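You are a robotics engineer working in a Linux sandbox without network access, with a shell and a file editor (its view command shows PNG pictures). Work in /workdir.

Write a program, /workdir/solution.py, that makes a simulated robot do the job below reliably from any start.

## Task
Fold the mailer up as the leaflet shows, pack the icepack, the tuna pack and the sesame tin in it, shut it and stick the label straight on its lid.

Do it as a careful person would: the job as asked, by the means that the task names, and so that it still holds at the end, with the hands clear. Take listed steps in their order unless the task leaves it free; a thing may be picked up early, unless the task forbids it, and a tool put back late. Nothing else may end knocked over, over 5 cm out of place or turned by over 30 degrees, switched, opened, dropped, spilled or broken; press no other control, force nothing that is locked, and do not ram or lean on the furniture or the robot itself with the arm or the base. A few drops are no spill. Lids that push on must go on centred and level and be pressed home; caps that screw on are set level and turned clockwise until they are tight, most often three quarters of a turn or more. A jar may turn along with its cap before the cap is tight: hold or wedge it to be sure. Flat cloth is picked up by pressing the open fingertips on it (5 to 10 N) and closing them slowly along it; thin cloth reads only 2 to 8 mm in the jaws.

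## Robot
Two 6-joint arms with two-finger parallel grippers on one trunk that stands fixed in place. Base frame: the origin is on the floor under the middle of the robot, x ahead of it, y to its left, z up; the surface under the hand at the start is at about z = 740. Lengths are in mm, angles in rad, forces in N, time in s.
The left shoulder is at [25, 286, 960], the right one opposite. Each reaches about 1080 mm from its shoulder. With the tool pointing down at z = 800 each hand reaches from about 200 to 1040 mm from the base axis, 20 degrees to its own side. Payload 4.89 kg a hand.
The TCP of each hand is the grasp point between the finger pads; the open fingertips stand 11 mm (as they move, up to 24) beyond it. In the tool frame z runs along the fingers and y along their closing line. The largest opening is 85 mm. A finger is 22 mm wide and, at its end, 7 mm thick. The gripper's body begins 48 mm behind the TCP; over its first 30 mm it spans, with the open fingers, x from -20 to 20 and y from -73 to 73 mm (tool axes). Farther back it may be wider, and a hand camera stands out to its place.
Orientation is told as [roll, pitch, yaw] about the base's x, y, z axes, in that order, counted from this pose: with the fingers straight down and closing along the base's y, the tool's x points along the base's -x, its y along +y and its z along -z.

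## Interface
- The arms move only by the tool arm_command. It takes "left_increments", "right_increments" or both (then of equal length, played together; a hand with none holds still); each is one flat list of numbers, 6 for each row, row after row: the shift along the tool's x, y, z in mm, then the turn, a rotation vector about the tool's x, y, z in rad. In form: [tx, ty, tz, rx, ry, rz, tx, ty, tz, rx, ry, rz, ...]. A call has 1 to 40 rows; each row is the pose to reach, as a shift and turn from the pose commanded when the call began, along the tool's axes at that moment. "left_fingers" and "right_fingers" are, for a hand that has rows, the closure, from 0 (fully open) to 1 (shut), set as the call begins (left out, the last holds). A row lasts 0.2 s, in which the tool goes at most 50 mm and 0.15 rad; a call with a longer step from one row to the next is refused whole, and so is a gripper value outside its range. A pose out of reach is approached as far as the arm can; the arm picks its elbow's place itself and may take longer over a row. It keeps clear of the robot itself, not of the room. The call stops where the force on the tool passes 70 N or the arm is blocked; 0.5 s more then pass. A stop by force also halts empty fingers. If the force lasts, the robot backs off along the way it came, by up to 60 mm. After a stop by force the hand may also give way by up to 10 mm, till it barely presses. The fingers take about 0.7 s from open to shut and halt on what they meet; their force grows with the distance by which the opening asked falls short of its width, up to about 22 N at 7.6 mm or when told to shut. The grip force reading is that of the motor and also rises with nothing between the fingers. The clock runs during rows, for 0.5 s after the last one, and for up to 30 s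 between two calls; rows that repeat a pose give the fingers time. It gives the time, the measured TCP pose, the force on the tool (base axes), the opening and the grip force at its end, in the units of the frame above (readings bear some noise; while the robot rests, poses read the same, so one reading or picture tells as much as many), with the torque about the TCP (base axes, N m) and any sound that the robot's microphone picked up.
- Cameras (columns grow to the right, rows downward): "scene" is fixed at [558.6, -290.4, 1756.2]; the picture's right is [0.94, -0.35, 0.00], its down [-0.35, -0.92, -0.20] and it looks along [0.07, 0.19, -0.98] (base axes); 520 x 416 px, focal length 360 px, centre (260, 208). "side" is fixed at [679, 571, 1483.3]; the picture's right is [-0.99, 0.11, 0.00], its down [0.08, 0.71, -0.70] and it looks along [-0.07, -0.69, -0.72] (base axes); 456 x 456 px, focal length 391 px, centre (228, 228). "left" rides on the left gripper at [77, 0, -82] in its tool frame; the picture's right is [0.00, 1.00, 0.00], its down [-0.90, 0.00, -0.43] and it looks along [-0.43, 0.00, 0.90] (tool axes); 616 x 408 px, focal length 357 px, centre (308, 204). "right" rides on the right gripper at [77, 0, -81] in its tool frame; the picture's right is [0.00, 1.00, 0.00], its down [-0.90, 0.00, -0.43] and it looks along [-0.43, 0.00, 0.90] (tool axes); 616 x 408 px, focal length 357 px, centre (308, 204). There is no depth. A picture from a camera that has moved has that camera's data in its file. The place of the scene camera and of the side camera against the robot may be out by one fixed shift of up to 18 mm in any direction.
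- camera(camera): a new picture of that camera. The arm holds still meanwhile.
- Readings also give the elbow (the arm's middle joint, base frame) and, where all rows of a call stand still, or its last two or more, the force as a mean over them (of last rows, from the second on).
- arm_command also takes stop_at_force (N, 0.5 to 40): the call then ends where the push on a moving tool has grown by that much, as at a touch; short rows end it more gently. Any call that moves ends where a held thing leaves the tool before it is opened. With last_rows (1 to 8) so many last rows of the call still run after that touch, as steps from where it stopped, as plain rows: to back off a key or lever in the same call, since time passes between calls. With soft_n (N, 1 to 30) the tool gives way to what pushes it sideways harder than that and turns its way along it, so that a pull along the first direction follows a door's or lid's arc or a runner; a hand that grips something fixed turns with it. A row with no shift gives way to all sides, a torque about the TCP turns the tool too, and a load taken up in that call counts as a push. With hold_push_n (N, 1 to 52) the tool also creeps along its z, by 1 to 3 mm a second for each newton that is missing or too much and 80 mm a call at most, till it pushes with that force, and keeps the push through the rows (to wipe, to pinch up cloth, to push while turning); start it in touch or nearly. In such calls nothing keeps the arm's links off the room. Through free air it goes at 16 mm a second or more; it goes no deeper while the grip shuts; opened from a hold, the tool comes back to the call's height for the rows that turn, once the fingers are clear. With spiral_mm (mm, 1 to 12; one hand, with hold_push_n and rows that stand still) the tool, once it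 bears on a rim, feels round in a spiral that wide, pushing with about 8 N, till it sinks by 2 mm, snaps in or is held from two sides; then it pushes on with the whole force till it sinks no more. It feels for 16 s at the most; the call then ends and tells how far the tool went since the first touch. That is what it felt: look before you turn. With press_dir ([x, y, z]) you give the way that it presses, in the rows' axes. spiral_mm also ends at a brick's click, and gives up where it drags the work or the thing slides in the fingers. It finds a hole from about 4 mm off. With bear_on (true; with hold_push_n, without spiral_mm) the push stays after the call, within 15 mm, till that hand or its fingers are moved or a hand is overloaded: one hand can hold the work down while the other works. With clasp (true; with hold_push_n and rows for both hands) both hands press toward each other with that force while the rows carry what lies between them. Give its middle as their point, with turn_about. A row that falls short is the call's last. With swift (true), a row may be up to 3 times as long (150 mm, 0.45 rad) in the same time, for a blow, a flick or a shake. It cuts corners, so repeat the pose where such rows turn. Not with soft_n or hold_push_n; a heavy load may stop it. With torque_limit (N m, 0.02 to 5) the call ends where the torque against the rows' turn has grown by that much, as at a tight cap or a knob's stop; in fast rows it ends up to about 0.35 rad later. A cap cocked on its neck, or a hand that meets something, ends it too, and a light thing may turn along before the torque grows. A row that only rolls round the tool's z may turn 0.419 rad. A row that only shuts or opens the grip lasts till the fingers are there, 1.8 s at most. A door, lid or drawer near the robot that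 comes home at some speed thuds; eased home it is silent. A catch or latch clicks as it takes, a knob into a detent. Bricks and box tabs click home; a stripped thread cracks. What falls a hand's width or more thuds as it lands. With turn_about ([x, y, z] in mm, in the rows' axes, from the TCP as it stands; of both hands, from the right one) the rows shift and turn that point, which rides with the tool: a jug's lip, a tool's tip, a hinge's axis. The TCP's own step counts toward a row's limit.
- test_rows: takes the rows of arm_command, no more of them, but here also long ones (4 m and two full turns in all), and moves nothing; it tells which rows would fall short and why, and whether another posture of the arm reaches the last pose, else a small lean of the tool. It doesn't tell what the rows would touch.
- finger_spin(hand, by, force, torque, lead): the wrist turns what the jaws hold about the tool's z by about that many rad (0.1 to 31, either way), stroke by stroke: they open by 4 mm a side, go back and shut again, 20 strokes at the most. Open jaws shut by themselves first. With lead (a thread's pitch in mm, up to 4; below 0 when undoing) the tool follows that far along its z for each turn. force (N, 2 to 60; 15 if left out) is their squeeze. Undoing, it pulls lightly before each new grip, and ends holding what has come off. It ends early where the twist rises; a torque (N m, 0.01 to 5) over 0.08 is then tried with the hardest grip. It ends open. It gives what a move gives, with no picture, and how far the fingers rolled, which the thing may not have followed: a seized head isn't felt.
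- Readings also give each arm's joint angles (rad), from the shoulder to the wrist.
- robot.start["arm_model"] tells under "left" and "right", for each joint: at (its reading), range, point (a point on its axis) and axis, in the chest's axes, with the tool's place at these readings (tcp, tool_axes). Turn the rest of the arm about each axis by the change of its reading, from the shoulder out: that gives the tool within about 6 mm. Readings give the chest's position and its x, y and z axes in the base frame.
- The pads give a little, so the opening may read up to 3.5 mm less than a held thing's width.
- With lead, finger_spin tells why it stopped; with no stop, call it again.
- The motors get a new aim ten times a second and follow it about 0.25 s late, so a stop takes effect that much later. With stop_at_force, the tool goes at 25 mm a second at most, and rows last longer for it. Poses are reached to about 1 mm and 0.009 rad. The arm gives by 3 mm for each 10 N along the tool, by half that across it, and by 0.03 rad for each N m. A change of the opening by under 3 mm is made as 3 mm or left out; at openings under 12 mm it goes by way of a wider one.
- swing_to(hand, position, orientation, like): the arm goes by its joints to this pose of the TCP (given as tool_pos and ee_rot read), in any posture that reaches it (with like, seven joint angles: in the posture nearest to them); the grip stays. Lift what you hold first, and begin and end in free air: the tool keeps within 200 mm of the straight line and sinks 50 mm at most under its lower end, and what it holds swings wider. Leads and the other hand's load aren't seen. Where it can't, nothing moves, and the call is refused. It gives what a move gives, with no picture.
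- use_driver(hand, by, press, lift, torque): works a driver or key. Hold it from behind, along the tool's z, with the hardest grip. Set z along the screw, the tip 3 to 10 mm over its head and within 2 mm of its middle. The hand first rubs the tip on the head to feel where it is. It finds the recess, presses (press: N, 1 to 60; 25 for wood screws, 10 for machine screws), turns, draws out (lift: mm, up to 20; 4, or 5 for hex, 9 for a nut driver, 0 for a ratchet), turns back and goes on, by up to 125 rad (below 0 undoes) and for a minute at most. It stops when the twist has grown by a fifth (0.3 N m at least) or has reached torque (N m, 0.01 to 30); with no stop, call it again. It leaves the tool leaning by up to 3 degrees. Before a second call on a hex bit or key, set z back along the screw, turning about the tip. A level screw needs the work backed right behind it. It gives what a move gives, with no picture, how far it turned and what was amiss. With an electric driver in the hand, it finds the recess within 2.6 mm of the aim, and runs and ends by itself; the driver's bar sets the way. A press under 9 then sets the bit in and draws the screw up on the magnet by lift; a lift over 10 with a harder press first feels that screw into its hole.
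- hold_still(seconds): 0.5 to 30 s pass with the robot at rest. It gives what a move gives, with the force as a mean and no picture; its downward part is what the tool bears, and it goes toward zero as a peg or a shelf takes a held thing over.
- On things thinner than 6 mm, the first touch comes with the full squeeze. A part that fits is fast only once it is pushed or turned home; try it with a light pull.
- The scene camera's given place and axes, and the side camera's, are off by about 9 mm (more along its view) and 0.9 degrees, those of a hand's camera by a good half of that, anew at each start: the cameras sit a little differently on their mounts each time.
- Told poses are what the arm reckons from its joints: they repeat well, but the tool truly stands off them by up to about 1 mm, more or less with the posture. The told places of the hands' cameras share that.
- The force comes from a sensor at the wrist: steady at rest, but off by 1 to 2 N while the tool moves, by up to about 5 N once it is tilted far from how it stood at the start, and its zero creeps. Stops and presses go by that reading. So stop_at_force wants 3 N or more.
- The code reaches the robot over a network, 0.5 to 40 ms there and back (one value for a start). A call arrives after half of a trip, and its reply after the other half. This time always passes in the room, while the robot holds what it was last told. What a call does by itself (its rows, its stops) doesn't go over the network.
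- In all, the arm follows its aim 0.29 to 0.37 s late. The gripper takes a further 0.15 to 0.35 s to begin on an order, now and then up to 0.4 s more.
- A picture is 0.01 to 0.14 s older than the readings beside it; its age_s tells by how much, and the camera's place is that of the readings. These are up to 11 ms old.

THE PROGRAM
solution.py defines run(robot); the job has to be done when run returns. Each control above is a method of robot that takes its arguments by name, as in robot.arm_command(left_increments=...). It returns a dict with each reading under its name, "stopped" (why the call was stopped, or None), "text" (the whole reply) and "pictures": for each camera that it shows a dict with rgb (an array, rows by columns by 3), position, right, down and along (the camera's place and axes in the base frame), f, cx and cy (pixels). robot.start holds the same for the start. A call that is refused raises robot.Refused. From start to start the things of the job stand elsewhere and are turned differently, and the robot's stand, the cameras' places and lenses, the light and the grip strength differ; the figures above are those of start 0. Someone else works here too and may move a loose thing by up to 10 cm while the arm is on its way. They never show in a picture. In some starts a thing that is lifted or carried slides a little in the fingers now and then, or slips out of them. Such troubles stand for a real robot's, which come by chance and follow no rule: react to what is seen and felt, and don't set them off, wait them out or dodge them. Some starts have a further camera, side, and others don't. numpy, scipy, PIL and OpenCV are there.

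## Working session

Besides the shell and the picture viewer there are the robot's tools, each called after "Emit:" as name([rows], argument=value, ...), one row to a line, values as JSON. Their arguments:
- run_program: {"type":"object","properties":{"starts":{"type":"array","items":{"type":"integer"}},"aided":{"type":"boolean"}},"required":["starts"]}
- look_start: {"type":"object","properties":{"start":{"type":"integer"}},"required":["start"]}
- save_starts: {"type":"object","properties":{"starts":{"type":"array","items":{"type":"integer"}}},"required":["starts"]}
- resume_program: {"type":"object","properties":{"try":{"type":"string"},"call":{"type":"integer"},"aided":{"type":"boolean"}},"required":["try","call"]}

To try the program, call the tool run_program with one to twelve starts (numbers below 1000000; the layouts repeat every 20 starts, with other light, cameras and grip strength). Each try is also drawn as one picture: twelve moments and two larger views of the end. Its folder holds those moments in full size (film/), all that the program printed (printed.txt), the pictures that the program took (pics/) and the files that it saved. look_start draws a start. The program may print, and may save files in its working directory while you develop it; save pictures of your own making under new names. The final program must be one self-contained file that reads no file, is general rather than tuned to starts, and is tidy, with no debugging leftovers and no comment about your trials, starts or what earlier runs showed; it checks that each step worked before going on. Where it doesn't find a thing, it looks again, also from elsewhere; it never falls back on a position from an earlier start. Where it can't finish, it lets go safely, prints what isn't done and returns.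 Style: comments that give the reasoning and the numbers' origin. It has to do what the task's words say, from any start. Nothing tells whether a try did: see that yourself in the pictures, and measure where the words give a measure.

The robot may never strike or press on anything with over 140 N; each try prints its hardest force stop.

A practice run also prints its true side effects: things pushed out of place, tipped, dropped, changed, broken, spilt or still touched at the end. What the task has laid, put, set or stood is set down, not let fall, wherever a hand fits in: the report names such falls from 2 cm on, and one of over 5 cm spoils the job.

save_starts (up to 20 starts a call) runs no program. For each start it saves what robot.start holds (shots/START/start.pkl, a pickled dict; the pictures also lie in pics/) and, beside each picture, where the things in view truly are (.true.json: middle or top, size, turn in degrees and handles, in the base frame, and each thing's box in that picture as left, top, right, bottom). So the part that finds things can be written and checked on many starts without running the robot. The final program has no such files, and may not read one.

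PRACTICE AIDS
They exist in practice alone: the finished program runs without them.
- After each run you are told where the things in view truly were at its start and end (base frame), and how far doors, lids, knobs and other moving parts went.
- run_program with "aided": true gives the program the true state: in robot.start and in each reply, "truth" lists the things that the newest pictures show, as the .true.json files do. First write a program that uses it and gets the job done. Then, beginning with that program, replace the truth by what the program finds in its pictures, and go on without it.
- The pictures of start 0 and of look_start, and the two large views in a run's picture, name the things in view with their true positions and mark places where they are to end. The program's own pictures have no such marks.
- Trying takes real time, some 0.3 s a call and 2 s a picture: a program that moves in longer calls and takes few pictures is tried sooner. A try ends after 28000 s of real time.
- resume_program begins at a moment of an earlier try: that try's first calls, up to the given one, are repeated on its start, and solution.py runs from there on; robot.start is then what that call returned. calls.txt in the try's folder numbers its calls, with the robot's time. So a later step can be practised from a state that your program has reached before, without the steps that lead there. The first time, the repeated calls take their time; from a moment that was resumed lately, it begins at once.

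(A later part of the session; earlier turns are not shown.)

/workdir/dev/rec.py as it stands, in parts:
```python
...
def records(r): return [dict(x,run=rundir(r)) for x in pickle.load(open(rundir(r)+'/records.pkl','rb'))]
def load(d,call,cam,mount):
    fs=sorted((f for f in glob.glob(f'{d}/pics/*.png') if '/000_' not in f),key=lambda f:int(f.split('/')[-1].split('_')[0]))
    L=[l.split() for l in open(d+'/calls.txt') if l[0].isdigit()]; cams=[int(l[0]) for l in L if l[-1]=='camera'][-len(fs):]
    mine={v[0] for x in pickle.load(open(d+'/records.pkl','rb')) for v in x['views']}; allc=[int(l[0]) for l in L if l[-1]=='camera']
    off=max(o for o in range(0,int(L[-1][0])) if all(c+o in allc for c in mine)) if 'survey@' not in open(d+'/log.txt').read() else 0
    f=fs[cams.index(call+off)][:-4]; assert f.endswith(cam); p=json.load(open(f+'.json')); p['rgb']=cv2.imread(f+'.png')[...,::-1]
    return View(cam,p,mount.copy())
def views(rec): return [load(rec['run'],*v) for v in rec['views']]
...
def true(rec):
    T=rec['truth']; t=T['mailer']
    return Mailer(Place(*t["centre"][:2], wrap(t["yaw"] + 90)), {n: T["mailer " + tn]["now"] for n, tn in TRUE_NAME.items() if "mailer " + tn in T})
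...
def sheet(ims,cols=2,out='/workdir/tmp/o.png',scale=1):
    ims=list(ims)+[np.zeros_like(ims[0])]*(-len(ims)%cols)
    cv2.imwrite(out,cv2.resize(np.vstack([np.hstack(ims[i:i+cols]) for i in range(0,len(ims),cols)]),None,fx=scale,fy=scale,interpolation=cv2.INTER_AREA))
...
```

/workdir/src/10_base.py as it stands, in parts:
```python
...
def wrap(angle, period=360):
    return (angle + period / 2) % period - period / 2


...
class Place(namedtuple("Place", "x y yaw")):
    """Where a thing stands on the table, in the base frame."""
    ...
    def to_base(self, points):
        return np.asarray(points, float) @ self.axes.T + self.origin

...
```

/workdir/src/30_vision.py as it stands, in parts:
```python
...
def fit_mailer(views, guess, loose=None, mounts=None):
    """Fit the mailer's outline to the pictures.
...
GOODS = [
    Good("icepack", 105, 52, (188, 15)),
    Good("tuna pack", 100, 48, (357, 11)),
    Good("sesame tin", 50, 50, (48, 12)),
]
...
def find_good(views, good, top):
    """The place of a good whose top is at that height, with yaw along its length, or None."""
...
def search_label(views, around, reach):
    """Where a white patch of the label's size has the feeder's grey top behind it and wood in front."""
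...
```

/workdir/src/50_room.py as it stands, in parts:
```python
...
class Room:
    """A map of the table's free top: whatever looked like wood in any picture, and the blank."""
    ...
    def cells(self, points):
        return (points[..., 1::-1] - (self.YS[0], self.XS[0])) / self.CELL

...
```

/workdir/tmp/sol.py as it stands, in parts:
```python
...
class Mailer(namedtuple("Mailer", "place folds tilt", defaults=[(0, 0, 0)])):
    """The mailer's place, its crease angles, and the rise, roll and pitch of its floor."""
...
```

Emit:
run_program(starts=[100,102,104,106,108,112,114,115,117,119])

```text
start 100: the program ran to its end; ended at 29 s after 9 calls; force stops 0; side effects: none; picture: runs/051_start100/film.png
truly, at the start (base frame, mm): mailer middle [672.0, -151.0, 741.0], turned -91.0 degrees; icepack middle [584.0, 214.0, 752.0], turned 107.0 degrees; mailer inside top [676.0, -151.0, 743.0], turned -91.0 degrees; tuna pack middle [743.0, 262.0, 752.0], turned 107.0 degrees; sesame tin middle [664.0, 238.0, 752.0], turned 107.0 degrees; label middle [756.0, -445.0, 815.0], turned -79.0 degrees; mailer front wall middle [586.0, -149.0, 741.0], turned to 0.0 degrees (shut 90.0, open 0.0); mailer right front ear middle [585.0, -257.0, 741.0], turned to -0.0 degrees (shut 90.0, open 0.0); mailer right outer wall middle [669.0, -275.0, 741.0], turned to -0.0 degrees (shut 90.0, open 0.0); mailer left front ear middle [590.0, -42.0, 741.0], turned to -0.0 degrees (shut 90.0, open 0.0); mailer right wall top middle [669.0, -313.0, 741.0], turned to -0.0 degrees (shut 90.0, open 0.0); mailer right inner wall middle [668.0, -350.0, 741.0], turned to -0.0 degrees (shut 90.0, open 0.0); mailer left outer wall middle [675.0, -28.0, 741.0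], turned to -0.0 degrees (shut 90.0, open 0.0); goods tray middle [664.0, 238.0, 744.0], turned 107.0 degrees; mailer back wall middle [759.0, -153.0, 741.0], turned to -0.0 degrees (shut 90.0, open 0.0); mailer right back ear middle [755.0, -261.0, 741.0], turned to 0.0 degrees (shut 90.0, open 0.0)
truly, at the end (base frame, mm): mailer middle [672.0, -151.0, 741.0], turned -91.0 degrees; icepack middle [584.0, 214.0, 752.0], turned 107.0 degrees; mailer inside top [676.0, -151.0, 743.0], turned -91.0 degrees; tuna pack middle [743.0, 262.0, 752.0], turned 107.0 degrees; sesame tin middle [664.0, 238.0, 752.0], turned 107.0 degrees; label middle [756.0, -445.0, 815.0], turned -79.0 degrees; mailer front wall middle [586.0, -149.0, 741.0], turned to 0.0 degrees (shut 90.0, open 0.0); mailer back wall middle [759.0, -153.0, 741.0], turned to -0.0 degrees (shut 90.0, open 0.0); mailer left outer wall middle [675.0, -28.0, 741.0], turned to -0.0 degrees (shut 90.0, open 0.0); mailer left front ear middle [590.0, -42.0, 741.0], turned to -0.0 degrees (shut 90.0, open 0.0); mailer left back ear middle [760.0, -46.0, 741.0], turned to 0.0 degrees (shut 90.0, open 0.0); mailer right outer wall middle [669.0, -275.0, 741.0], turned to -0.0 degrees (shut 90.0, open 0.0); mailer right front ear middle [585.0, -257.0, 741.0], turned to -0.0 degrees (shut 90.0, open 0.0); mailer left wall top middle [676.0, 11.0, 741.0], turned to -0.0 degrees (shut 90.0, open 0.0); mailer right back ear middle [755.0, -261.0, 741.0], turned to 0.0 degrees (shut 90.0, open 0.0); mailer lid middle [844.0, -155.0, 741.0], turned to -0.0 degrees (shut 90.0, open 0.0)
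truly, parts that move: mailer front wall turns from 90 (shut) to 0 (open) degrees: 0 at the start, 0 to 0 on the way, 0 at the end; mailer right front ear turns from 90 (shut) to 0 (open) degrees: -0 at the start, -0 to -0 on the way, -0 at the end; mailer right outer wall turns from 90 (shut) to 0 (open) degrees: -0 at the start, -0 to -0 on the way, -0 at the end; mailer left front ear turns from 90 (shut) to 0 (open) degrees: -0 at the start, -0 to -0 on the way, -0 at the end; mailer right wall top turns from 90 (shut) to 0 (open) degrees: -0 at the start, -0 to -0 on the way, -0 at the end; mailer right inner wall turns from 90 (shut) to 0 (open) degrees: -0 at the start, -0 to -0 on the way, -0 at the end; mailer left outer wall turns from 90 (shut) to 0 (open) degrees: -0 at the start, -0 to -0 on the way, -0 at the end; mailer back wall turns from 90 (shut) to 0 (open) degrees: -0 at the start, -0 to -0 on the way, -0 at the end
  !! SETBACK the left hand fell short of its pose
<run_path>.Setback: the left hand fell short of its pose

start 102: the program ran to its end; ended at 49 s after 19 calls; force stops 0; side effects: none; picture: runs/051_start102/film.png
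truly, at the start (base frame, mm): mailer middle [442.0, 150.0, 741.0], turned -91.0 degrees; icepack middle [605.0, 452.0, 752.0], turned -138.0 degrees; mailer inside top [446.0, 150.0, 743.0], turned -91.0 degrees; tuna pack middle [493.0, 574.0, 752.0], turned -138.0 degrees; sesame tin middle [549.0, 513.0, 752.0], turned -138.0 degrees; label middle [582.0, -248.0, 815.0], turned -59.0 degrees; mailer right back ear middle [525.0, 41.0, 741.0], turned to 0.0 degrees (shut 90.0, open 0.0); mailer right lid wing middle [611.0, 44.0, 741.0], turned to 0.0 degrees (shut 90.0, open 0.0); mailer right wall top middle [439.0, -12.0, 741.0], turned to -0.0 degrees (shut 90.0, open 0.0); mailer right outer wall middle [440.0, 26.0, 741.0], turned to -0.0 degrees (shut 90.0, open 0.0); mailer right inner wall middle [439.0, -50.0, 741.0], turned to -0.0 degrees (shut 90.0, open 0.0); mailer back wall middle [528.0, 148.0, 741.0], turned to -0.0 degrees (shut 90.0, open 0.0); mailer lid middle [613.0, 147.0, 741.0], turned to -0.0 degrees (shut 90.0, open 0.0); label feeder middle [634.0, -217.0, 777.0], turned -59.0 degrees; goods tray middle [549.0, 513.0, 744.0], turned -138.0 degrees; mailer tuck flap middle [694.0, 146.0, 741.0], turned to -0.0 degrees (shut 90.0, open 0.0)
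truly, at the end (base frame, mm): mailer middle [442.0, 150.0, 741.0], turned -91.0 degrees; icepack middle [605.0, 452.0, 752.0], turned -138.0 degrees; mailer inside top [446.0, 150.0, 743.0], turned -91.0 degrees; tuna pack middle [493.0, 574.0, 752.0], turned -138.0 degrees; sesame tin middle [549.0, 513.0, 752.0], turned -138.0 degrees; label middle [582.0, -248.0, 815.0], turned -59.0 degrees; mailer right wall top middle [439.0, -12.0, 741.0], turned to -0.0 degrees (shut 90.0, open 0.0); mailer left wall top middle [444.0, 311.0, 741.0], turned to -0.0 degrees (shut 90.0, open 0.0); mailer left front ear middle [358.0, 259.0, 741.0], turned to -0.0 degrees (shut 90.0, open 0.0); mailer right inner wall middle [439.0, -50.0, 741.0], turned to -0.0 degrees (shut 90.0, open 0.0); mailer right front ear middle [355.0, 43.0, 741.0], turned to -0.0 degrees (shut 90.0, open 0.0); mailer left inner wall middle [445.0, 349.0, 741.0], turned to -0.0 degrees (shut 90.0, open 0.0); mailer right outer wall middle [440.0, 26.0, 741.0], turned to -0.0 degrees (shut 90.0, open 0.0); mailer left outer wall middle [443.0, 273.0, 741.0], turned to -0.0 degrees (shut 90.0, open 0.0); mailer right back ear middle [525.0, 41.0, 741.0], turned to 0.0 degrees (shut 90.0, open 0.0); mailer left back ear middle [528.0, 256.0, 741.0], turned to 0.0 degrees (shut 90.0, open 0.0)
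truly, parts that move: mailer right back ear turns from 90 (shut) to 0 (open) degrees: 0 at the start, 0 to 0 on the way, 0 at the end; mailer right lid wing turns from 90 (shut) to 0 (open) degrees: 0 at the start, 0 to 0 on the way, 0 at the end; mailer right wall top turns from 90 (shut) to 0 (open) degrees: -0 at the start, -0 to -0 on the way, -0 at the end; mailer right outer wall turns from 90 (shut) to 0 (open) degrees: -0 at the start, -0 to -0 on the way, -0 at the end; mailer right inner wall turns from 90 (shut) to 0 (open) degrees: -0 at the start, -0 to -0 on the way, -0 at the end; mailer back wall turns from 90 (shut) to 0 (open) degrees: -0 at the start, -0 to -0 on the way, -0 at the end; mailer lid turns from 90 (shut) to 0 (open) degrees: -0 at the start, -0 to -0 on the way, -0 at the end; mailer tuck flap turns from 90 (shut) to 0 (open) degrees: -0 at the start, -0 to -0 on the way, -0 at the end
edge 355 label [ 580.8 -250.4   36. ]

start 104: the program ran to its end; ended at 49 s after 19 calls; force stops 0; side effects: none; picture: runs/051_start104/film.png
truly, at the start (base frame, mm): mailer middle [613.0, 96.0, 741.0], turned -90.0 degrees; icepack middle [690.0, 543.0, 752.0], turned -6.0 degrees; mailer inside top [617.0, 96.0, 743.0], turned -90.0 degrees; tuna pack middle [673.0, 378.0, 752.0], turned -6.0 degrees; sesame tin middle [681.0, 461.0, 752.0], turned -6.0 degrees; label middle [685.0, -226.0, 815.0], turned -86.0 degrees; goods tray middle [681.0, 461.0, 744.0], turned -6.0 degrees; mailer left inner wall middle [615.0, 296.0, 741.0], turned to -0.0 degrees (shut 90.0, open 0.0); mailer left wall top middle [615.0, 258.0, 741.0], turned to -0.0 degrees (shut 90.0, open 0.0); mailer left outer wall middle [615.0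, 220.0, 741.0], turned to -0.0 degrees (shut 90.0, open 0.0); mailer right front ear middle [527.0, -11.0, 741.0], turned to -0.0 degrees (shut 90.0, open 0.0); mailer right wall top middle [612.0, -66.0, 741.0], turned to -0.0 degrees (shut 90.0, open 0.0); mailer right outer wall middle [612.0, -27.0, 741.0], turned to -0.0 degrees (shut 90.0, open 0.0); mailer right inner wall middle [612.0, -103.0, 741.0], turned to -0.0 degrees (shut 90.0, open 0.0); mailer left front ear middle [529.0, 205.0, 741.0], turned to -0.0 degrees (shut 90.0, open 0.0); mailer left back ear middle [699.0, 203.0, 741.0], turned to 0.0 degrees (shut 90.0, open 0.0)
truly, at the end (base frame, mm): mailer middle [613.0, 96.0, 741.0], turned -90.0 degrees; icepack middle [690.0, 543.0, 752.0], turned -6.0 degrees; mailer inside top [617.0, 96.0, 743.0], turned -90.0 degrees; tuna pack middle [673.0, 378.0, 752.0], turned -6.0 degrees; sesame tin middle [681.0, 461.0, 752.0], turned -6.0 degrees; label middle [685.0, -226.0, 815.0], turned -86.0 degrees; mailer left wall top middle [615.0, 258.0, 741.0], turned to -0.0 degrees (shut 90.0, open 0.0); mailer right wall top middle [612.0, -66.0, 741.0], turned to -0.0 degrees (shut 90.0, open 0.0); mailer left front ear middle [529.0, 205.0, 741.0], turned to -0.0 degrees (shut 90.0, open 0.0); mailer left inner wall middle [615.0, 296.0, 741.0], turned to -0.0 degrees (shut 90.0, open 0.0); mailer left outer wall middle [615.0, 220.0, 741.0], turned to -0.0 degrees (shut 90.0, open 0.0); mailer right front ear middle [527.0, -11.0, 741.0], turned to -0.0 degrees (shut 90.0, open 0.0); mailer right inner wall middle [612.0, -103.0, 741.0], turned to -0.0 degrees (shut 90.0, open 0.0); mailer right outer wall middle [612.0, -27.0, 741.0], turned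 to -0.0 degrees (shut 90.0, open 0.0); mailer left back ear middle [699.0, 203.0, 741.0], turned to 0.0 degrees (shut 90.0, open 0.0); mailer right back ear middle [698.0, -12.0, 741.0], turned to 0.0 degrees (shut 90.0, open 0.0)
truly, parts that move: mailer left inner wall turns from 90 (shut) to 0 (open) degrees: -0 at the start, -0 to -0 on the way, -0 at the end; mailer left wall top turns from 90 (shut) to 0 (open) degrees: -0 at the start, -0 to -0 on the way, -0 at the end; mailer left outer wall turns from 90 (shut) to 0 (open) degrees: -0 at the start, -0 to -0 on the way, -0 at the end; mailer right front ear turns from 90 (shut) to 0 (open) degrees: -0 at the start, -0 to -0 on the way, -0 at the end; mailer right wall top turns from 90 (shut) to 0 (open) degrees: -0 at the start, -0 to -0 on the way, -0 at the end; mailer right outer wall turns from 90 (shut) to 0 (open) degrees: -0 at the start, -0 to -0 on the way, -0 at the end; mailer right inner wall turns from 90 (shut) to 0 (open) degrees: -0 at the start, -0 to -0 on the way, -0 at the end; mailer left front ear turns from 90 (shut) to 0 (open) degrees: -0 at the start, -0 to -0 on the way, -0 at the end
edge 450 label [ 688.1 -226.5    6. ]

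start 106: the program ran to its end; ended at 28 s after 9 calls; force stops 0; side effects: none; picture: runs/051_start106/film.png
truly, at the start (base frame, mm): mailer middle [729.0, -113.0, 741.0], turned -87.0 degrees; icepack middle [711.0, 417.0, 752.0], turned 30.0 degrees; mailer inside top [733.0, -113.0, 743.0], turned -87.0 degrees; tuna pack middle [793.0, 273.0, 752.0], turned 30.0 degrees; sesame tin middle [752.0, 345.0, 752.0], turned 30.0 degrees; label middle [807.0, -489.0, 815.0], turned -62.0 degrees; mailer right front ear middle [649.0, -225.0, 741.0], turned to -0.0 degrees (shut 90.0, open 0.0); mailer front wall middle [642.0, -117.0, 741.0], turned to 0.0 degrees (shut 90.0, open 0.0); mailer right outer wall middle [735.0, -236.0, 741.0], turned to -0.0 degrees (shut 90.0, open 0.0); mailer right wall top middle [737.0, -274.0, 741.0], turned to -0.0 degrees (shut 90.0, open 0.0); mailer left front ear middle [638.0, -10.0, 741.0], turned to -0.0 degrees (shut 90.0, open 0.0); mailer left inner wall middle [718.0, 86.0, 741.0], turned to -0.0 degrees (shut 90.0, open 0.0); mailer right inner wall middle [739.0, -312.0, 741.0], turned to -0.0 degrees (shut 90.0, open 0.0); goods tray middle [752.0, 345.0, 744.0], turned 30.0 degrees; mailer right back ear middle [819.0, -216.0, 741.0], turned to 0.0 degrees (shut 90.0, open 0.0); mailer back wall middle [815.0, -108.0, 741.0], turned to -0.0 degrees (shut 90.0, open 0.0)
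truly, at the end (base frame, mm): mailer middle [729.0, -113.0, 741.0], turned -87.0 degrees; icepack middle [711.0, 417.0, 752.0], turned 30.0 degrees; mailer inside top [733.0, -113.0, 743.0], turned -87.0 degrees; tuna pack middle [793.0, 273.0, 752.0], turned 30.0 degrees; sesame tin middle [752.0, 345.0, 752.0], turned 30.0 degrees; label middle [807.0, -489.0, 815.0], turned -62.0 degrees; mailer left outer wall middle [722.0, 11.0, 741.0], turned to -0.0 degrees (shut 90.0, open 0.0); mailer front wall middle [642.0, -117.0, 741.0], turned to 0.0 degrees (shut 90.0, open 0.0); mailer back wall middle [815.0, -108.0, 741.0], turned to -0.0 degrees (shut 90.0, open 0.0); mailer left front ear middle [638.0, -10.0, 741.0], turned to -0.0 degrees (shut 90.0, open 0.0); mailer left back ear middle [808.0, -1.0, 741.0], turned to 0.0 degrees (shut 90.0, open 0.0); mailer left wall top middle [720.0, 49.0, 741.0], turned to -0.0 degrees (shut 90.0, open 0.0); mailer right outer wall middle [735.0, -236.0, 741.0], turned to -0.0 degrees (shut 90.0, open 0.0); mailer right front ear middle [649.0, -225.0, 741.0], turned to -0.0 degrees (shut 90.0, open 0.0); mailer left inner wall middle [718.0, 86.0, 741.0], turned to -0.0 degrees (shut 90.0, open 0.0); mailer right back ear middle [819.0, -216.0, 741.0], turned to 0.0 degrees (shut 90.0, open 0.0)
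truly, parts that move: mailer right front ear turns from 90 (shut) to 0 (open) degrees: -0 at the start, -0 to -0 on the way, -0 at the end; mailer front wall turns from 90 (shut) to 0 (open) degrees: 0 at the start, 0 to 0 on the way, 0 at the end; mailer right outer wall turns from 90 (shut) to 0 (open) degrees: -0 at the start, -0 to -0 on the way, -0 at the end; mailer right wall top turns from 90 (shut) to 0 (open) degrees: -0 at the start, -0 to -0 on the way, -0 at the end; mailer left front ear turns from 90 (shut) to 0 (open) degrees: -0 at the start, -0 to -0 on the way, -0 at the end; mailer left inner wall turns from 90 (shut) to 0 (open) degrees: -0 at the start, -0 to -0 on the way, -0 at the end; mailer right inner wall turns from 90 (shut) to 0 (open) degrees: -0 at the start, -0 to -0 on the way, -0 at the end; mailer right back ear turns from 90 (shut) to 0 (open) degrees: 0 at the start, 0 to 0 on the way, 0 at the end
  !! SETBACK the left hand fell short of its pose
<run_path>.Setback: the left hand fell short of its pose

start 108: the program ran to its end; ended at 48 s after 19 calls; force stops 0; side effects: none; picture: runs/051_start108/film.png
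truly, at the start (base frame, mm): mailer middle [544.0, 44.0, 741.0], turned -90.0 degrees; icepack middle [523.0, 494.0, 752.0], turned 45.0 degrees; mailer inside top [548.0, 44.0, 743.0], turned -90.0 degrees; tuna pack middle [641.0, 377.0, 752.0], turned 45.0 degrees; sesame tin middle [582.0, 435.0, 752.0], turned 45.0 degrees; label middle [666.0, -319.0, 815.0], turned -115.0 degrees; goods tray middle [582.0, 435.0, 744.0], turned 45.0 degrees; mailer left inner wall middle [545.0, 243.0, 741.0], turned to -0.0 degrees (shut 90.0, open 0.0); mailer right outer wall middle [543.0, -80.0, 741.0], turned to -0.0 degrees (shut 90.0, open 0.0); mailer right wall top middle [543.0, -118.0, 741.0], turned to -0.0 degrees (shut 90.0, open 0.0); mailer left wall top middle [545.0, 205.0, 741.0], turned to -0.0 degrees (shut 90.0, open 0.0); mailer right back ear middle [628.0, -65.0, 741.0], turned to 0.0 degrees (shut 90.0, open 0.0); mailer right inner wall middle [542.0, -156.0, 741.0], turned to -0.0 degrees (shut 90.0, open 0.0); mailer right front ear middle [458.0, -64.0, 741.0], turned to -0.0 degrees (shut 90.0, open 0.0); mailer back wall middle [630.0, 43.0, 741.0], turned to -0.0 degrees (shut 90.0, open 0.0); mailer left outer wall middle [544.0, 167.0, 741.0], turned to -0.0 degrees (shut 90.0, open 0.0)
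truly, at the end (base frame, mm): mailer middle [544.0, 44.0, 741.0], turned -90.0 degrees; icepack middle [523.0, 494.0, 752.0], turned 45.0 degrees; mailer inside top [548.0, 44.0, 743.0], turned -90.0 degrees; tuna pack middle [641.0, 377.0, 752.0], turned 45.0 degrees; sesame tin middle [582.0, 435.0, 752.0], turned 45.0 degrees; label middle [666.0, -319.0, 815.0], turned -115.0 degrees; mailer right wall top middle [543.0, -118.0, 741.0], turned to -0.0 degrees (shut 90.0, open 0.0); mailer left wall top middle [545.0, 205.0, 741.0], turned to -0.0 degrees (shut 90.0, open 0.0); mailer left front ear middle [459.0, 152.0, 741.0], turned to -0.0 degrees (shut 90.0, open 0.0); mailer right front ear middle [458.0, -64.0, 741.0], turned to -0.0 degrees (shut 90.0, open 0.0); mailer right inner wall middle [542.0, -156.0, 741.0], turned to -0.0 degrees (shut 90.0, open 0.0); mailer left inner wall middle [545.0, 243.0, 741.0], turned to -0.0 degrees (shut 90.0, open 0.0); mailer right outer wall middle [543.0, -80.0, 741.0], turned to -0.0 degrees (shut 90.0, open 0.0); mailer left outer wall middle [544.0, 167.0, 741.0], turned to -0.0 degrees (shut 90.0, open 0.0); mailer right back ear middle [628.0, -65.0, 741.0], turned to 0.0 degrees (shut 90.0, open 0.0); mailer left back ear middle [629.0, 151.0, 741.0], turned to 0.0 degrees (shut 90.0, open 0.0)
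truly, parts that move: mailer left inner wall turns from 90 (shut) to 0 (open) degrees: -0 at the start, -0 to -0 on the way, -0 at the end; mailer right outer wall turns from 90 (shut) to 0 (open) degrees: -0 at the start, -0 to -0 on the way, -0 at the end; mailer right wall top turns from 90 (shut) to 0 (open) degrees: -0 at the start, -0 to -0 on the way, -0 at the end; mailer left wall top turns from 90 (shut) to 0 (open) degrees: -0 at the start, -0 to -0 on the way, -0 at the end; mailer right back ear turns from 90 (shut) to 0 (open) degrees: 0 at the start, 0 to 0 on the way, 0 at the end; mailer right inner wall turns from 90 (shut) to 0 (open) degrees: -0 at the start, -0 to -0 on the way, -0 at the end; mailer right front ear turns from 90 (shut) to 0 (open) degrees: -0 at the start, -0 to -0 on the way, -0 at the end; mailer back wall turns from 90 (shut) to 0 (open) degrees: -0 at the start, -0 to -0 on the way, -0 at the end
edge 395 label [ 676.2 -321.9  -30. ]

start 112: the program ran to its end; ended at 25 s after 7 calls; force stops 0; side effects: none; picture: runs/051_start112/film.png
truly, at the start (base frame, mm): mailer middle [751.0, 49.0, 741.0], turned -139.0 degrees; icepack middle [678.0, 361.0, 752.0], turned 179.0 degrees; mailer inside top [754.0, 46.0, 743.0], turned -139.0 degrees; tuna pack middle [682.0, 527.0, 752.0], turned 179.0 degrees; sesame tin middle [680.0, 444.0, 752.0], turned 179.0 degrees; label middle [760.0, -329.0, 815.0], turned -73.0 degrees; goods tray middle [680.0, 444.0, 744.0], turned 179.0 degrees; mailer right inner wall middle [602.0, -83.0, 741.0], turned to 0.0 degrees (shut 90.0, open 0.0); mailer right wall top middle [630.0, -58.0, 741.0], turned to -0.0 degrees (shut 90.0, open 0.0); mailer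 right outer wall middle [659.0, -33.0, 741.0], turned to -0.0 degrees (shut 90.0, open 0.0); mailer right back ear middle [727.0, -86.0, 741.0], turned to 0.0 degrees (shut 90.0, open 0.0); mailer right front ear middle [614.0, 42.0, 741.0], turned to -0.0 degrees (shut 90.0, open 0.0); mailer right lid wing middle [787.0, -147.0, 741.0], turned to 0.0 degrees (shut 90.0, open 0.0); mailer left front ear middle [776.0, 184.0, 741.0], turned to -0.0 degrees (shut 90.0, open 0.0); label feeder middle [817.0, -311.0, 777.0], turned -73.0 degrees; mailer back wall middle [809.0, -16.0, 741.0], turned to -0.0 degrees (shut 90.0, open 0.0)
truly, at the end (base frame, mm): mailer middle [751.0, 49.0, 741.0], turned -139.0 degrees; icepack middle [678.0, 361.0, 752.0], turned 179.0 degrees; mailer inside top [754.0, 46.0, 743.0], turned -139.0 degrees; tuna pack middle [682.0, 527.0, 752.0], turned 179.0 degrees; sesame tin middle [680.0, 444.0, 752.0], turned 179.0 degrees; label middle [760.0, -329.0, 815.0], turned -73.0 degrees; mailer right inner wall middle [602.0, -83.0, 741.0], turned to 0.0 degrees (shut 90.0, open 0.0); mailer right wall top middle [630.0, -58.0, 741.0], turned to -0.0 degrees (shut 90.0, open 0.0); mailer left front ear middle [776.0, 184.0, 741.0], turned to -0.0 degrees (shut 90.0, open 0.0); mailer right outer wall middle [659.0, -33.0, 741.0], turned to -0.0 degrees (shut 90.0, open 0.0); mailer left outer wall middle [844.0, 131.0, 741.0], turned to -0.0 degrees (shut 90.0, open 0.0); mailer left wall top middle [873.0, 156.0, 741.0], turned to -0.0 degrees (shut 90.0, open 0.0); mailer right front ear middle [614.0, 42.0, 741.0], turned to -0.0 degrees (shut 90.0, open 0.0); mailer left inner wall middle [901.0, 181.0, 741.0], turned to -0.0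 degrees (shut 90.0, open 0.0); mailer front wall middle [694.0, 114.0, 741.0], turned to 0.0 degrees (shut 90.0, open 0.0); mailer right back ear middle [727.0, -86.0, 741.0], turned to 0.0 degrees (shut 90.0, open 0.0)
truly, parts that move: mailer right inner wall turns from 90 (shut) to 0 (open) degrees: 0 at the start, 0 to 0 on the way, 0 at the end; mailer right wall top turns from 90 (shut) to 0 (open) degrees: -0 at the start, -0 to -0 on the way, -0 at the end; mailer right outer wall turns from 90 (shut) to 0 (open) degrees: -0 at the start, -0 to -0 on the way, -0 at the end; mailer right back ear turns from 90 (shut) to 0 (open) degrees: 0 at the start, 0 to 0 on the way, 0 at the end; mailer right front ear turns from 90 (shut) to 0 (open) degrees: -0 at the start, -0 to -0 on the way, -0 at the end; mailer right lid wing turns from 90 (shut) to 0 (open) degrees: 0 at the start, 0 to 0 on the way, 0 at the end; mailer left front ear turns from 90 (shut) to 0 (open) degrees: -0 at the start, -0 to -0 on the way, -0 at the end; mailer back wall turns from 90 (shut) to 0 (open) degrees: -0 at the start, -0 to -0 on the way, -0 at the end
  !! SETBACK the left hand fell short of its pose
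<run_path>.Setback: the left hand fell short of its pose

start 114: the program ran to its end; ended at 48 s after 19 calls; force stops 0; side effects: none; picture: runs/051_start114/film.png
truly, at the start (base frame, mm): mailer middle [513.0, -40.0, 741.0], turned -113.0 degrees; icepack middle [825.0, 329.0, 752.0], turned -48.0 degrees; mailer inside top [517.0, -41.0, 743.0], turned -113.0 degrees; tuna pack middle [700.0, 219.0, 752.0], turned -48.0 degrees; sesame tin middle [763.0, 274.0, 752.0], turned -48.0 degrees; label middle [694.0, -414.0, 815.0], turned -64.0 degrees; goods tray middle [763.0, 274.0, 744.0], turned -48.0 degrees; mailer left inner wall middle [590.0, 144.0, 741.0], turned to -0.0 degrees (shut 90.0, open 0.0); mailer left wall top middle [576.0, 110.0, 741.0], turned to -0.0 degrees (shut 90.0, open 0.0); mailer right lid wing middle [631.0, -200.0, 741.0], turned to 0.0 degrees (shut 90.0, open 0.0); mailer left outer wall middle [561.0, 74.0, 741.0], turned to -0.0 degrees (shut 90.0, open 0.0); mailer right back ear middle [550.0, -172.0, 741.0], turned to 0.0 degrees (shut 90.0, open 0.0); mailer lid middle [672.0, -106.0, 741.0], turned to -0.0 degrees (shut 90.0, open 0.0); label feeder middle [748.0, -387.0, 777.0], turned -64.0 degrees; mailer tuck flap middle [746.0, -137.0, 741.0], turned to -0.0 degrees (shut 90.0, open 0.0); mailer left front ear middle [477.0, 93.0, 741.0], turned to -0.0 degrees (shut 90.0, open 0.0)
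truly, at the end (base frame, mm): mailer middle [513.0, -40.0, 741.0], turned -113.0 degrees; icepack middle [825.0, 329.0, 752.0], turned -48.0 degrees; mailer inside top [517.0, -41.0, 743.0], turned -113.0 degrees; tuna pack middle [700.0, 219.0, 752.0], turned -48.0 degrees; sesame tin middle [763.0, 274.0, 752.0], turned -48.0 degrees; label middle [694.0, -414.0, 815.0], turned -64.0 degrees; mailer left wall top middle [576.0, 110.0, 741.0], turned to -0.0 degrees (shut 90.0, open 0.0); mailer right wall top middle [451.0, -189.0, 741.0], turned to -0.0 degrees (shut 90.0, open 0.0); mailer right front ear middle [393.0, -106.0, 741.0], turned to -0.0 degrees (shut 90.0, open 0.0); mailer left front ear middle [477.0, 93.0, 741.0], turned to -0.0 degrees (shut 90.0, open 0.0); mailer left inner wall middle [590.0, 144.0, 741.0], turned to -0.0 degrees (shut 90.0, open 0.0); mailer right inner wall middle [436.0, -223.0, 741.0], turned to -0.0 degrees (shut 90.0, open 0.0); mailer left outer wall middle [561.0, 74.0, 741.0], turned to -0.0 degrees (shut 90.0, open 0.0); mailer right outer wall middle [466.0, -154.0, 741.0], turned to -0.0 degrees (shut 90.0, open 0.0); mailer left back ear middle [633.0, 27.0, 741.0], turned to 0.0 degrees (shut 90.0, open 0.0); mailer right back ear middle [550.0, -172.0, 741.0], turned to 0.0 degrees (shut 90.0, open 0.0)
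truly, parts that move: mailer left inner wall turns from 90 (shut) to 0 (open) degrees: -0 at the start, -0 to -0 on the way, -0 at the end; mailer left wall top turns from 90 (shut) to 0 (open) degrees: -0 at the start, -0 to -0 on the way, -0 at the end; mailer right lid wing turns from 90 (shut) to 0 (open) degrees: 0 at the start, 0 to 0 on the way, 0 at the end; mailer left outer wall turns from 90 (shut) to 0 (open) degrees: -0 at the start, -0 to -0 on the way, -0 at the end; mailer right back ear turns from 90 (shut) to 0 (open) degrees: 0 at the start, 0 to 0 on the way, 0 at the end; mailer lid turns from 90 (shut) to 0 (open) degrees: -0 at the start, -0 to -0 on the way, -0 at the end; mailer tuck flap turns from 90 (shut) to 0 (open) degrees: -0 at the start, -0 to -0 on the way, -0 at the end; mailer left front ear turns from 90 (shut) to 0 (open) degrees: -0 at the start, -0 to -0 on the way, -0 at the end
edge 395 label [ 688.1 -417.3   36. ]

start 115: the program ran to its end; ended at 47 s after 19 calls; force stops 0; side effects: none; picture: runs/051_start115/film.png
truly, at the start (base frame, mm): mailer middle [692.0, 25.0, 741.0], turned -111.0 degrees; icepack middle [931.0, 335.0, 752.0], turned -148.0 degrees; mailer inside top [696.0, 23.0, 743.0], turned -111.0 degrees; tuna pack middle [843.0, 476.0, 752.0], turned -148.0 degrees; sesame tin middle [887.0, 405.0, 752.0], turned -148.0 degrees; label middle [765.0, -360.0, 815.0], turned -78.0 degrees; mailer right wall top middle [634.0, -126.0, 741.0], turned to -0.0 degrees (shut 90.0, open 0.0); mailer right inner wall middle [620.0, -161.0, 741.0], turned to -0.0 degrees (shut 90.0, open 0.0); mailer right outer wall middle [647.0, -90.0, 741.0], turned to -0.0 degrees (shut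 90.0, open 0.0); mailer right front ear middle [574.0, -45.0, 741.0], turned to -0.0 degrees (shut 90.0, open 0.0); mailer right back ear middle [732.0, -106.0, 741.0], turned to 0.0 degrees (shut 90.0, open 0.0); mailer left front ear middle [652.0, 156.0, 741.0], turned to -0.0 degrees (shut 90.0, open 0.0); mailer front wall middle [612.0, 56.0, 741.0], turned to 0.0 degrees (shut 90.0, open 0.0); mailer right lid wing middle [814.0, -133.0, 741.0], turned to 0.0 degrees (shut 90.0, open 0.0); mailer back wall middle [773.0, -7.0, 741.0], turned to -0.0 degrees (shut 90.0, open 0.0); mailer left inner wall middle [764.0, 211.0, 741.0], turned to -0.0 degrees (shut 90.0, open 0.0)
truly, at the end (base frame, mm): mailer middle [692.0, 25.0, 741.0], turned -111.0 degrees; icepack middle [931.0, 335.0, 752.0], turned -148.0 degrees; mailer inside top [696.0, 23.0, 743.0], turned -111.0 degrees; tuna pack middle [843.0, 476.0, 752.0], turned -148.0 degrees; sesame tin middle [887.0, 405.0, 752.0], turned -148.0 degrees; label middle [765.0, -360.0, 815.0], turned -78.0 degrees; mailer right wall top middle [634.0, -126.0, 741.0], turned to -0.0 degrees (shut 90.0, open 0.0); mailer left wall top middle [751.0, 176.0, 741.0], turned to -0.0 degrees (shut 90.0, open 0.0); mailer right front ear middle [574.0, -45.0, 741.0], turned to -0.0 degrees (shut 90.0, open 0.0); mailer right inner wall middle [620.0, -161.0, 741.0], turned to -0.0 degrees (shut 90.0, open 0.0); mailer left front ear middle [652.0, 156.0, 741.0], turned to -0.0 degrees (shut 90.0, open 0.0); mailer left inner wall middle [764.0, 211.0, 741.0], turned to -0.0 degrees (shut 90.0, open 0.0); mailer right outer wall middle [647.0, -90.0, 741.0], turned to -0.0 degrees (shut 90.0, open 0.0); mailer left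 outer wall middle [737.0, 140.0, 741.0], turned to -0.0 degrees (shut 90.0, open 0.0); mailer right back ear middle [732.0, -106.0, 741.0], turned to 0.0 degrees (shut 90.0, open 0.0); mailer left back ear middle [810.0, 94.0, 741.0], turned to 0.0 degrees (shut 90.0, open 0.0)
truly, parts that move: mailer right wall top turns from 90 (shut) to 0 (open) degrees: -0 at the start, -0 to -0 on the way, -0 at the end; mailer right inner wall turns from 90 (shut) to 0 (open) degrees: -0 at the start, -0 to -0 on the way, -0 at the end; mailer right outer wall turns from 90 (shut) to 0 (open) degrees: -0 at the start, -0 to -0 on the way, -0 at the end; mailer right front ear turns from 90 (shut) to 0 (open) degrees: -0 at the start, -0 to -0 on the way, -0 at the end; mailer right back ear turns from 90 (shut) to 0 (open) degrees: 0 at the start, 0 to 0 on the way, 0 at the end; mailer left front ear turns from 90 (shut) to 0 (open) degrees: -0 at the start, -0 to -0 on the way, -0 at the end; mailer front wall turns from 90 (shut) to 0 (open) degrees: 0 at the start, 0 to 0 on the way, 0 at the end; mailer right lid wing turns from 90 (shut) to 0 (open) degrees: 0 at the start, 0 to 0 on the way, 0 at the end
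edge 545 label [ 783.5 -369.6   54. ]

start 117: the program ran to its end; ended at 49 s after 19 calls; force stops 0; side effects: none; picture: runs/051_start117/film.png
truly, at the start (base frame, mm): mailer middle [514.0, 123.0, 741.0], turned -83.0 degrees; icepack middle [576.0, 483.0, 752.0], turned -91.0 degrees; mailer inside top [518.0, 123.0, 743.0], turned -83.0 degrees; tuna pack middle [410.0, 485.0, 752.0], turned -91.0 degrees; sesame tin middle [493.0, 484.0, 752.0], turned -91.0 degrees; label middle [629.0, -214.0, 815.0], turned -100.0 degrees; mailer right wall top middle [534.0, -38.0, 741.0], turned to -0.0 degrees (shut 90.0, open 0.0); mailer right outer wall middle [529.0, 0.0, 741.0], turned to -0.0 degrees (shut 90.0, open 0.0); mailer right inner wall middle [539.0, -75.0, 741.0], turned to -0.0 degrees (shut 90.0, open 0.0); mailer right back ear middle [612.0, 27.0, 741.0], turned to 0.0 degrees (shut 90.0, open 0.0); goods tray middle [493.0, 484.0, 744.0], turned -91.0 degrees; mailer right front ear middle [443.0, 5.0, 741.0], turned to -0.0 degrees (shut 90.0, open 0.0); mailer right lid wing middle [696.0, 42.0, 741.0], turned to 0.0 degrees (shut 90.0, open 0.0); mailer back wall middle [600.0, 134.0, 741.0], turned to -0.0 degrees (shut 90.0, open 0.0); label feeder middle [688.0, -225.0, 777.0], turned -100.0 degrees; mailer front wall middle [428.0, 112.0, 741.0], turned to 0.0 degrees (shut 90.0, open 0.0)
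truly, at the end (base frame, mm): mailer middle [514.0, 123.0, 741.0], turned -83.0 degrees; icepack middle [576.0, 483.0, 752.0], turned -91.0 degrees; mailer inside top [518.0, 123.0, 743.0], turned -83.0 degrees; tuna pack middle [410.0, 485.0, 752.0], turned -91.0 degrees; sesame tin middle [493.0, 484.0, 752.0], turned -91.0 degrees; label middle [629.0, -214.0, 815.0], turned -100.0 degrees; mailer left wall top middle [494.0, 283.0, 741.0], turned to -0.0 degrees (shut 90.0, open 0.0); mailer right wall top middle [534.0, -38.0, 741.0], turned to -0.0 degrees (shut 90.0, open 0.0); mailer left front ear middle [416.0, 219.0, 741.0], turned to -0.0 degrees (shut 90.0, open 0.0); mailer right front ear middle [443.0, 5.0, 741.0], turned to -0.0 degrees (shut 90.0, open 0.0); mailer left inner wall middle [489.0, 321.0, 741.0], turned to -0.0 degrees (shut 90.0, open 0.0); mailer right inner wall middle [539.0, -75.0, 741.0], turned to -0.0 degrees (shut 90.0, open 0.0); mailer left outer wall middle [499.0, 245.0, 741.0], turned to -0.0 degrees (shut 90.0, open 0.0); mailer right outer wall middle [529.0, 0.0, 741.0], turned to -0.0 degrees (shut 90.0, open 0.0); mailer left back ear middle [585.0, 240.0, 741.0], turned to 0.0 degrees (shut 90.0, open 0.0); mailer right back ear middle [612.0, 27.0, 741.0], turned to 0.0 degrees (shut 90.0, open 0.0)
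truly, parts that move: mailer right wall top turns from 90 (shut) to 0 (open) degrees: -0 at the start, -0 to -0 on the way, -0 at the end; mailer right outer wall turns from 90 (shut) to 0 (open) degrees: -0 at the start, -0 to -0 on the way, -0 at the end; mailer right inner wall turns from 90 (shut) to 0 (open) degrees: -0 at the start, -0 to -0 on the way, -0 at the end; mailer right back ear turns from 90 (shut) to 0 (open) degrees: 0 at the start, 0 to 0 on the way, 0 at the end; mailer right front ear turns from 90 (shut) to 0 (open) degrees: -0 at the start, -0 to -0 on the way, -0 at the end; mailer right lid wing turns from 90 (shut) to 0 (open) degrees: 0 at the start, 0 to 0 on the way, 0 at the end; mailer back wall turns from 90 (shut) to 0 (open) degrees: -0 at the start, -0 to -0 on the way, -0 at the end; mailer front wall turns from 90 (shut) to 0 (open) degrees: 0 at the start, 0 to 0 on the way, 0 at the end
edge 345 label [ 628.5 -214.6  -12. ]

start 119: the program ran to its end; ended at 48 s after 19 calls; force stops 0; side effects: none; picture: runs/051_start119/film.png
truly, at the start (base frame, mm): mailer middle [677.0, -5.0, 741.0], turned -77.0 degrees; icepack middle [755.0, 338.0, 752.0], turned -90.0 degrees; mailer inside top [681.0, -4.0, 743.0], turned -77.0 degrees; tuna pack middle [589.0, 337.0, 752.0], turned -90.0 degrees; sesame tin middle [672.0, 337.0, 752.0], turned -90.0 degrees; label middle [765.0, -362.0, 815.0], turned -100.0 degrees; goods tray middle [672.0, 337.0, 744.0], turned -90.0 degrees; mailer left inner wall middle [632.0, 189.0, 741.0], turned to -0.0 degrees (shut 90.0, open 0.0); mailer left wall top middle [640.0, 153.0, 741.0], turned to -0.0 degrees (shut 90.0, open 0.0); mailer right front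 ear middle [619.0, -129.0, 741.0], turned to -0.0 degrees (shut 90.0, open 0.0); mailer front wall middle [593.0, -25.0, 741.0], turned to 0.0 degrees (shut 90.0, open 0.0); mailer left outer wall middle [649.0, 115.0, 741.0], turned to -0.0 degrees (shut 90.0, open 0.0); mailer left back ear middle [735.0, 119.0, 741.0], turned to 0.0 degrees (shut 90.0, open 0.0); mailer right outer wall middle [705.0, -125.0, 741.0], turned to -0.0 degrees (shut 90.0, open 0.0); mailer right wall top middle [714.0, -163.0, 741.0], turned to -0.0 degrees (shut 90.0, open 0.0); mailer left front ear middle [570.0, 80.0, 741.0], turned to -0.0 degrees (shut 90.0, open 0.0)
truly, at the end (base frame, mm): mailer middle [677.0, -5.0, 741.0], turned -77.0 degrees; icepack middle [755.0, 338.0, 752.0], turned -90.0 degrees; mailer inside top [681.0, -4.0, 743.0], turned -77.0 degrees; tuna pack middle [589.0, 337.0, 752.0], turned -90.0 degrees; sesame tin middle [672.0, 337.0, 752.0], turned -90.0 degrees; label middle [765.0, -362.0, 815.0], turned -100.0 degrees; mailer left wall top middle [640.0, 153.0, 741.0], turned to -0.0 degrees (shut 90.0, open 0.0); mailer right wall top middle [714.0, -163.0, 741.0], turned to -0.0 degrees (shut 90.0, open 0.0); mailer right front ear middle [619.0, -129.0, 741.0], turned to -0.0 degrees (shut 90.0, open 0.0); mailer left front ear middle [570.0, 80.0, 741.0], turned to -0.0 degrees (shut 90.0, open 0.0); mailer left inner wall middle [632.0, 189.0, 741.0], turned to -0.0 degrees (shut 90.0, open 0.0); mailer right inner wall middle [722.0, -199.0, 741.0], turned to -0.0 degrees (shut 90.0, open 0.0); mailer left outer wall middle [649.0, 115.0, 741.0], turned to -0.0 degrees (shut 90.0, open 0.0); mailer right outer wall middle [705.0, -125.0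, 741.0], turned to -0.0 degrees (shut 90.0, open 0.0); mailer left back ear middle [735.0, 119.0, 741.0], turned to 0.0 degrees (shut 90.0, open 0.0); mailer right back ear middle [784.0, -91.0, 741.0], turned to 0.0 degrees (shut 90.0, open 0.0)
truly, parts that move: mailer left inner wall turns from 90 (shut) to 0 (open) degrees: -0 at the start, -0 to -0 on the way, -0 at the end; mailer left wall top turns from 90 (shut) to 0 (open) degrees: -0 at the start, -0 to -0 on the way, -0 at the end; mailer right front ear turns from 90 (shut) to 0 (open) degrees: -0 at the start, -0 to -0 on the way, -0 at the end; mailer front wall turns from 90 (shut) to 0 (open) degrees: 0 at the start, 0 to 0 on the way, 0 at the end; mailer left outer wall turns from 90 (shut) to 0 (open) degrees: -0 at the start, -0 to -0 on the way, -0 at the end; mailer left back ear turns from 90 (shut) to 0 (open) degrees: 0 at the start, 0 to 0 on the way, 0 at the end; mailer right outer wall turns from 90 (shut) to 0 (open) degrees: -0 at the start, -0 to -0 on the way, -0 at the end; mailer right wall top turns from 90 (shut) to 0 (open) degrees: -0 at the start, -0 to -0 on the way, -0 at the end
edge 495 label [ 759.6 -357.7  -12. ]
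```

```bash
cd /workdir && grep -h "calibrate@\|survey@" runs/051*/log.txt | cut -c1-220; cat > tmp/plan.py <<'EOF'
import os
def surveys():
    for d in sorted(glob.glob('runs/051*'))+['runs/046_start43']:
        R=records(os.path.basename(d)); r=[x for x in R if x['kind']=='survey'][0]; k=int(d.split('start')[1])%20
        T={t['name']:t for f in glob.glob(f'shots/{k}/pics/*.true.json') for t in json.load(open(f))['things']}
        yield k,views(r),T
EOF
cat tmp/plan.py - <<'EOF' | python3 dev/rec.py
ims=[]
for k,vs,T in surveys():
    P=lambda n,o=0:Place(*T[n]['centre'][:2],wrap(T[n]['yaw']+o))
    m,_=fit_mailer(vs,Mailer(P('mailer',90),{})); goods=[find_good(vs,g,20) for g in GOODS]; lab=search_label(vs,Place(700,0,0),620)
    room=Room(vs,m,goods,lab)
    print(k,room.edge,np.subtract(m.place,P('mailer',90)),[np.subtract(p[:2],P(g.name)[:2]).round().tolist() for p,g in zip(goods,GOODS)],np.subtract(lab,P('label',90)))
    im=np.uint8(np.dstack([(room.margins[0]>0)*150+60,(room.margins[1]>0)*150+60,(room.margins[0]>0)*150+60]))
    for n,a,b in (('goods tray',70,130),('label feeder',60,59)):
        c=room.cells(P(n).to_base([(a,b,0),(a,-b,0),(-a,-b,0),(-a,b,0)])); cv2.polylines(im,[np.int32(c.round())],True,(0,0,255))
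    im=im[::-1,::-1][50:,30:330].copy(); cv2.putText(im,str(k),(3,14),0,.5,(0,0,255)); ims.append(im)
sheet(ims,4,scale=1.25)
EOF
```

```text
  survey@2 support=316 [ 665.6 -160.    -2.1]  
  survey@2 support=390 [444.2 138.9  -0.7]  
  calibrate@8 support=786 [442.  149.   -0.4]  {'left': array([ 1.8, -2. , -2.4, -0.1,  0.8, -0.1]), 'right': array([ -0.8,  -0.1, -11.9,   0.3,  -0.1,   0. ])}
  survey@2 support=309 [619.4  97.5  -0.6]  
  calibrate@8 support=921 [613.3  95.4  -0.3]  {'left': array([ -1.8,  -3.3, -12.7,   0.1,   0.3,  -0.1]), 'right': array([ 5.7, -2.1,  8.9,  0.3, -0. , -0.4])}
  survey@2 support=262 [ 729.7 -114.9    3.5]  
  survey@2 support=232 [540.6  45.    0.9]  
  calibrate@8 support=880 [544.   43.4  -0.2]  {'left': array([-1.4,  4.7, -6.9, -0.4,  0.2, -0.4]), 'right': array([ 1.7, -1.8, 11.1,  0.2,  0. ,  0.4])}
  survey@2 support=183 [751.8  35.9 -49.1]  
  survey@2 support=428 [508.6 -40.6 -22.9]  
  calibrate@8 support=832 [513.4 -39.8 -22.8]  {'left': array([ 2.3,  1.2, -3.2, -0. , -0.1, -0.2]), 'right': array([-2.7,  4.2, -2.7, -0.2,  0.4,  0.2])}
  survey@2 support=488 [693.9  24.2 -21.5]  
  calibrate@8 support=842 [691.9  24.6 -21.3]  {'left': array([ 1.9, -1.3,  2. ,  0.3, -0.3, -0.3]), 'right': array([-0.5, -2.5,  4.6, -0.3,  0.2, -0.3])}
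  survey@2 support=505 [512.6 123.9   6.9]  
  calibrate@8 support=908 [513.2 122.6   7.3]  {'left': array([ 2.1, -3.3, -2.8, -0.4, -0.4, -0.2]), 'right': array([ 2.3,  3.1,  1.2,  0. , -0. , -0.8])}
  survey@2 support=401 [675.6   1.3  12.9]  
  calibrate@8 support=915 [676.8  -4.6  13.3]  {'left': array([ 0.3, -3.3, -5. , -0.3,  0.1,  0.4]), 'right': array([-4.1,  1.1, -0.1, -0.3, -0.2, -0.6])}
0 490 [-6.4 -8.9 -1.1] [[-4.0, -1.0], [-4.0, 1.0], [-3.0, -0.0]] [-8.3 -8.1  1. ]Traceback (most recent call last):
  File "/workdir/dev/rec.py", line 39, in <module>
    exec(sys.stdin.read())
    ~~~~^^^^^^^^^^^^^^^^^^
  File "<string>", line 15, in <module>
  File "<string>", line 9, in <lambda>
KeyError: 'label feeder'
```

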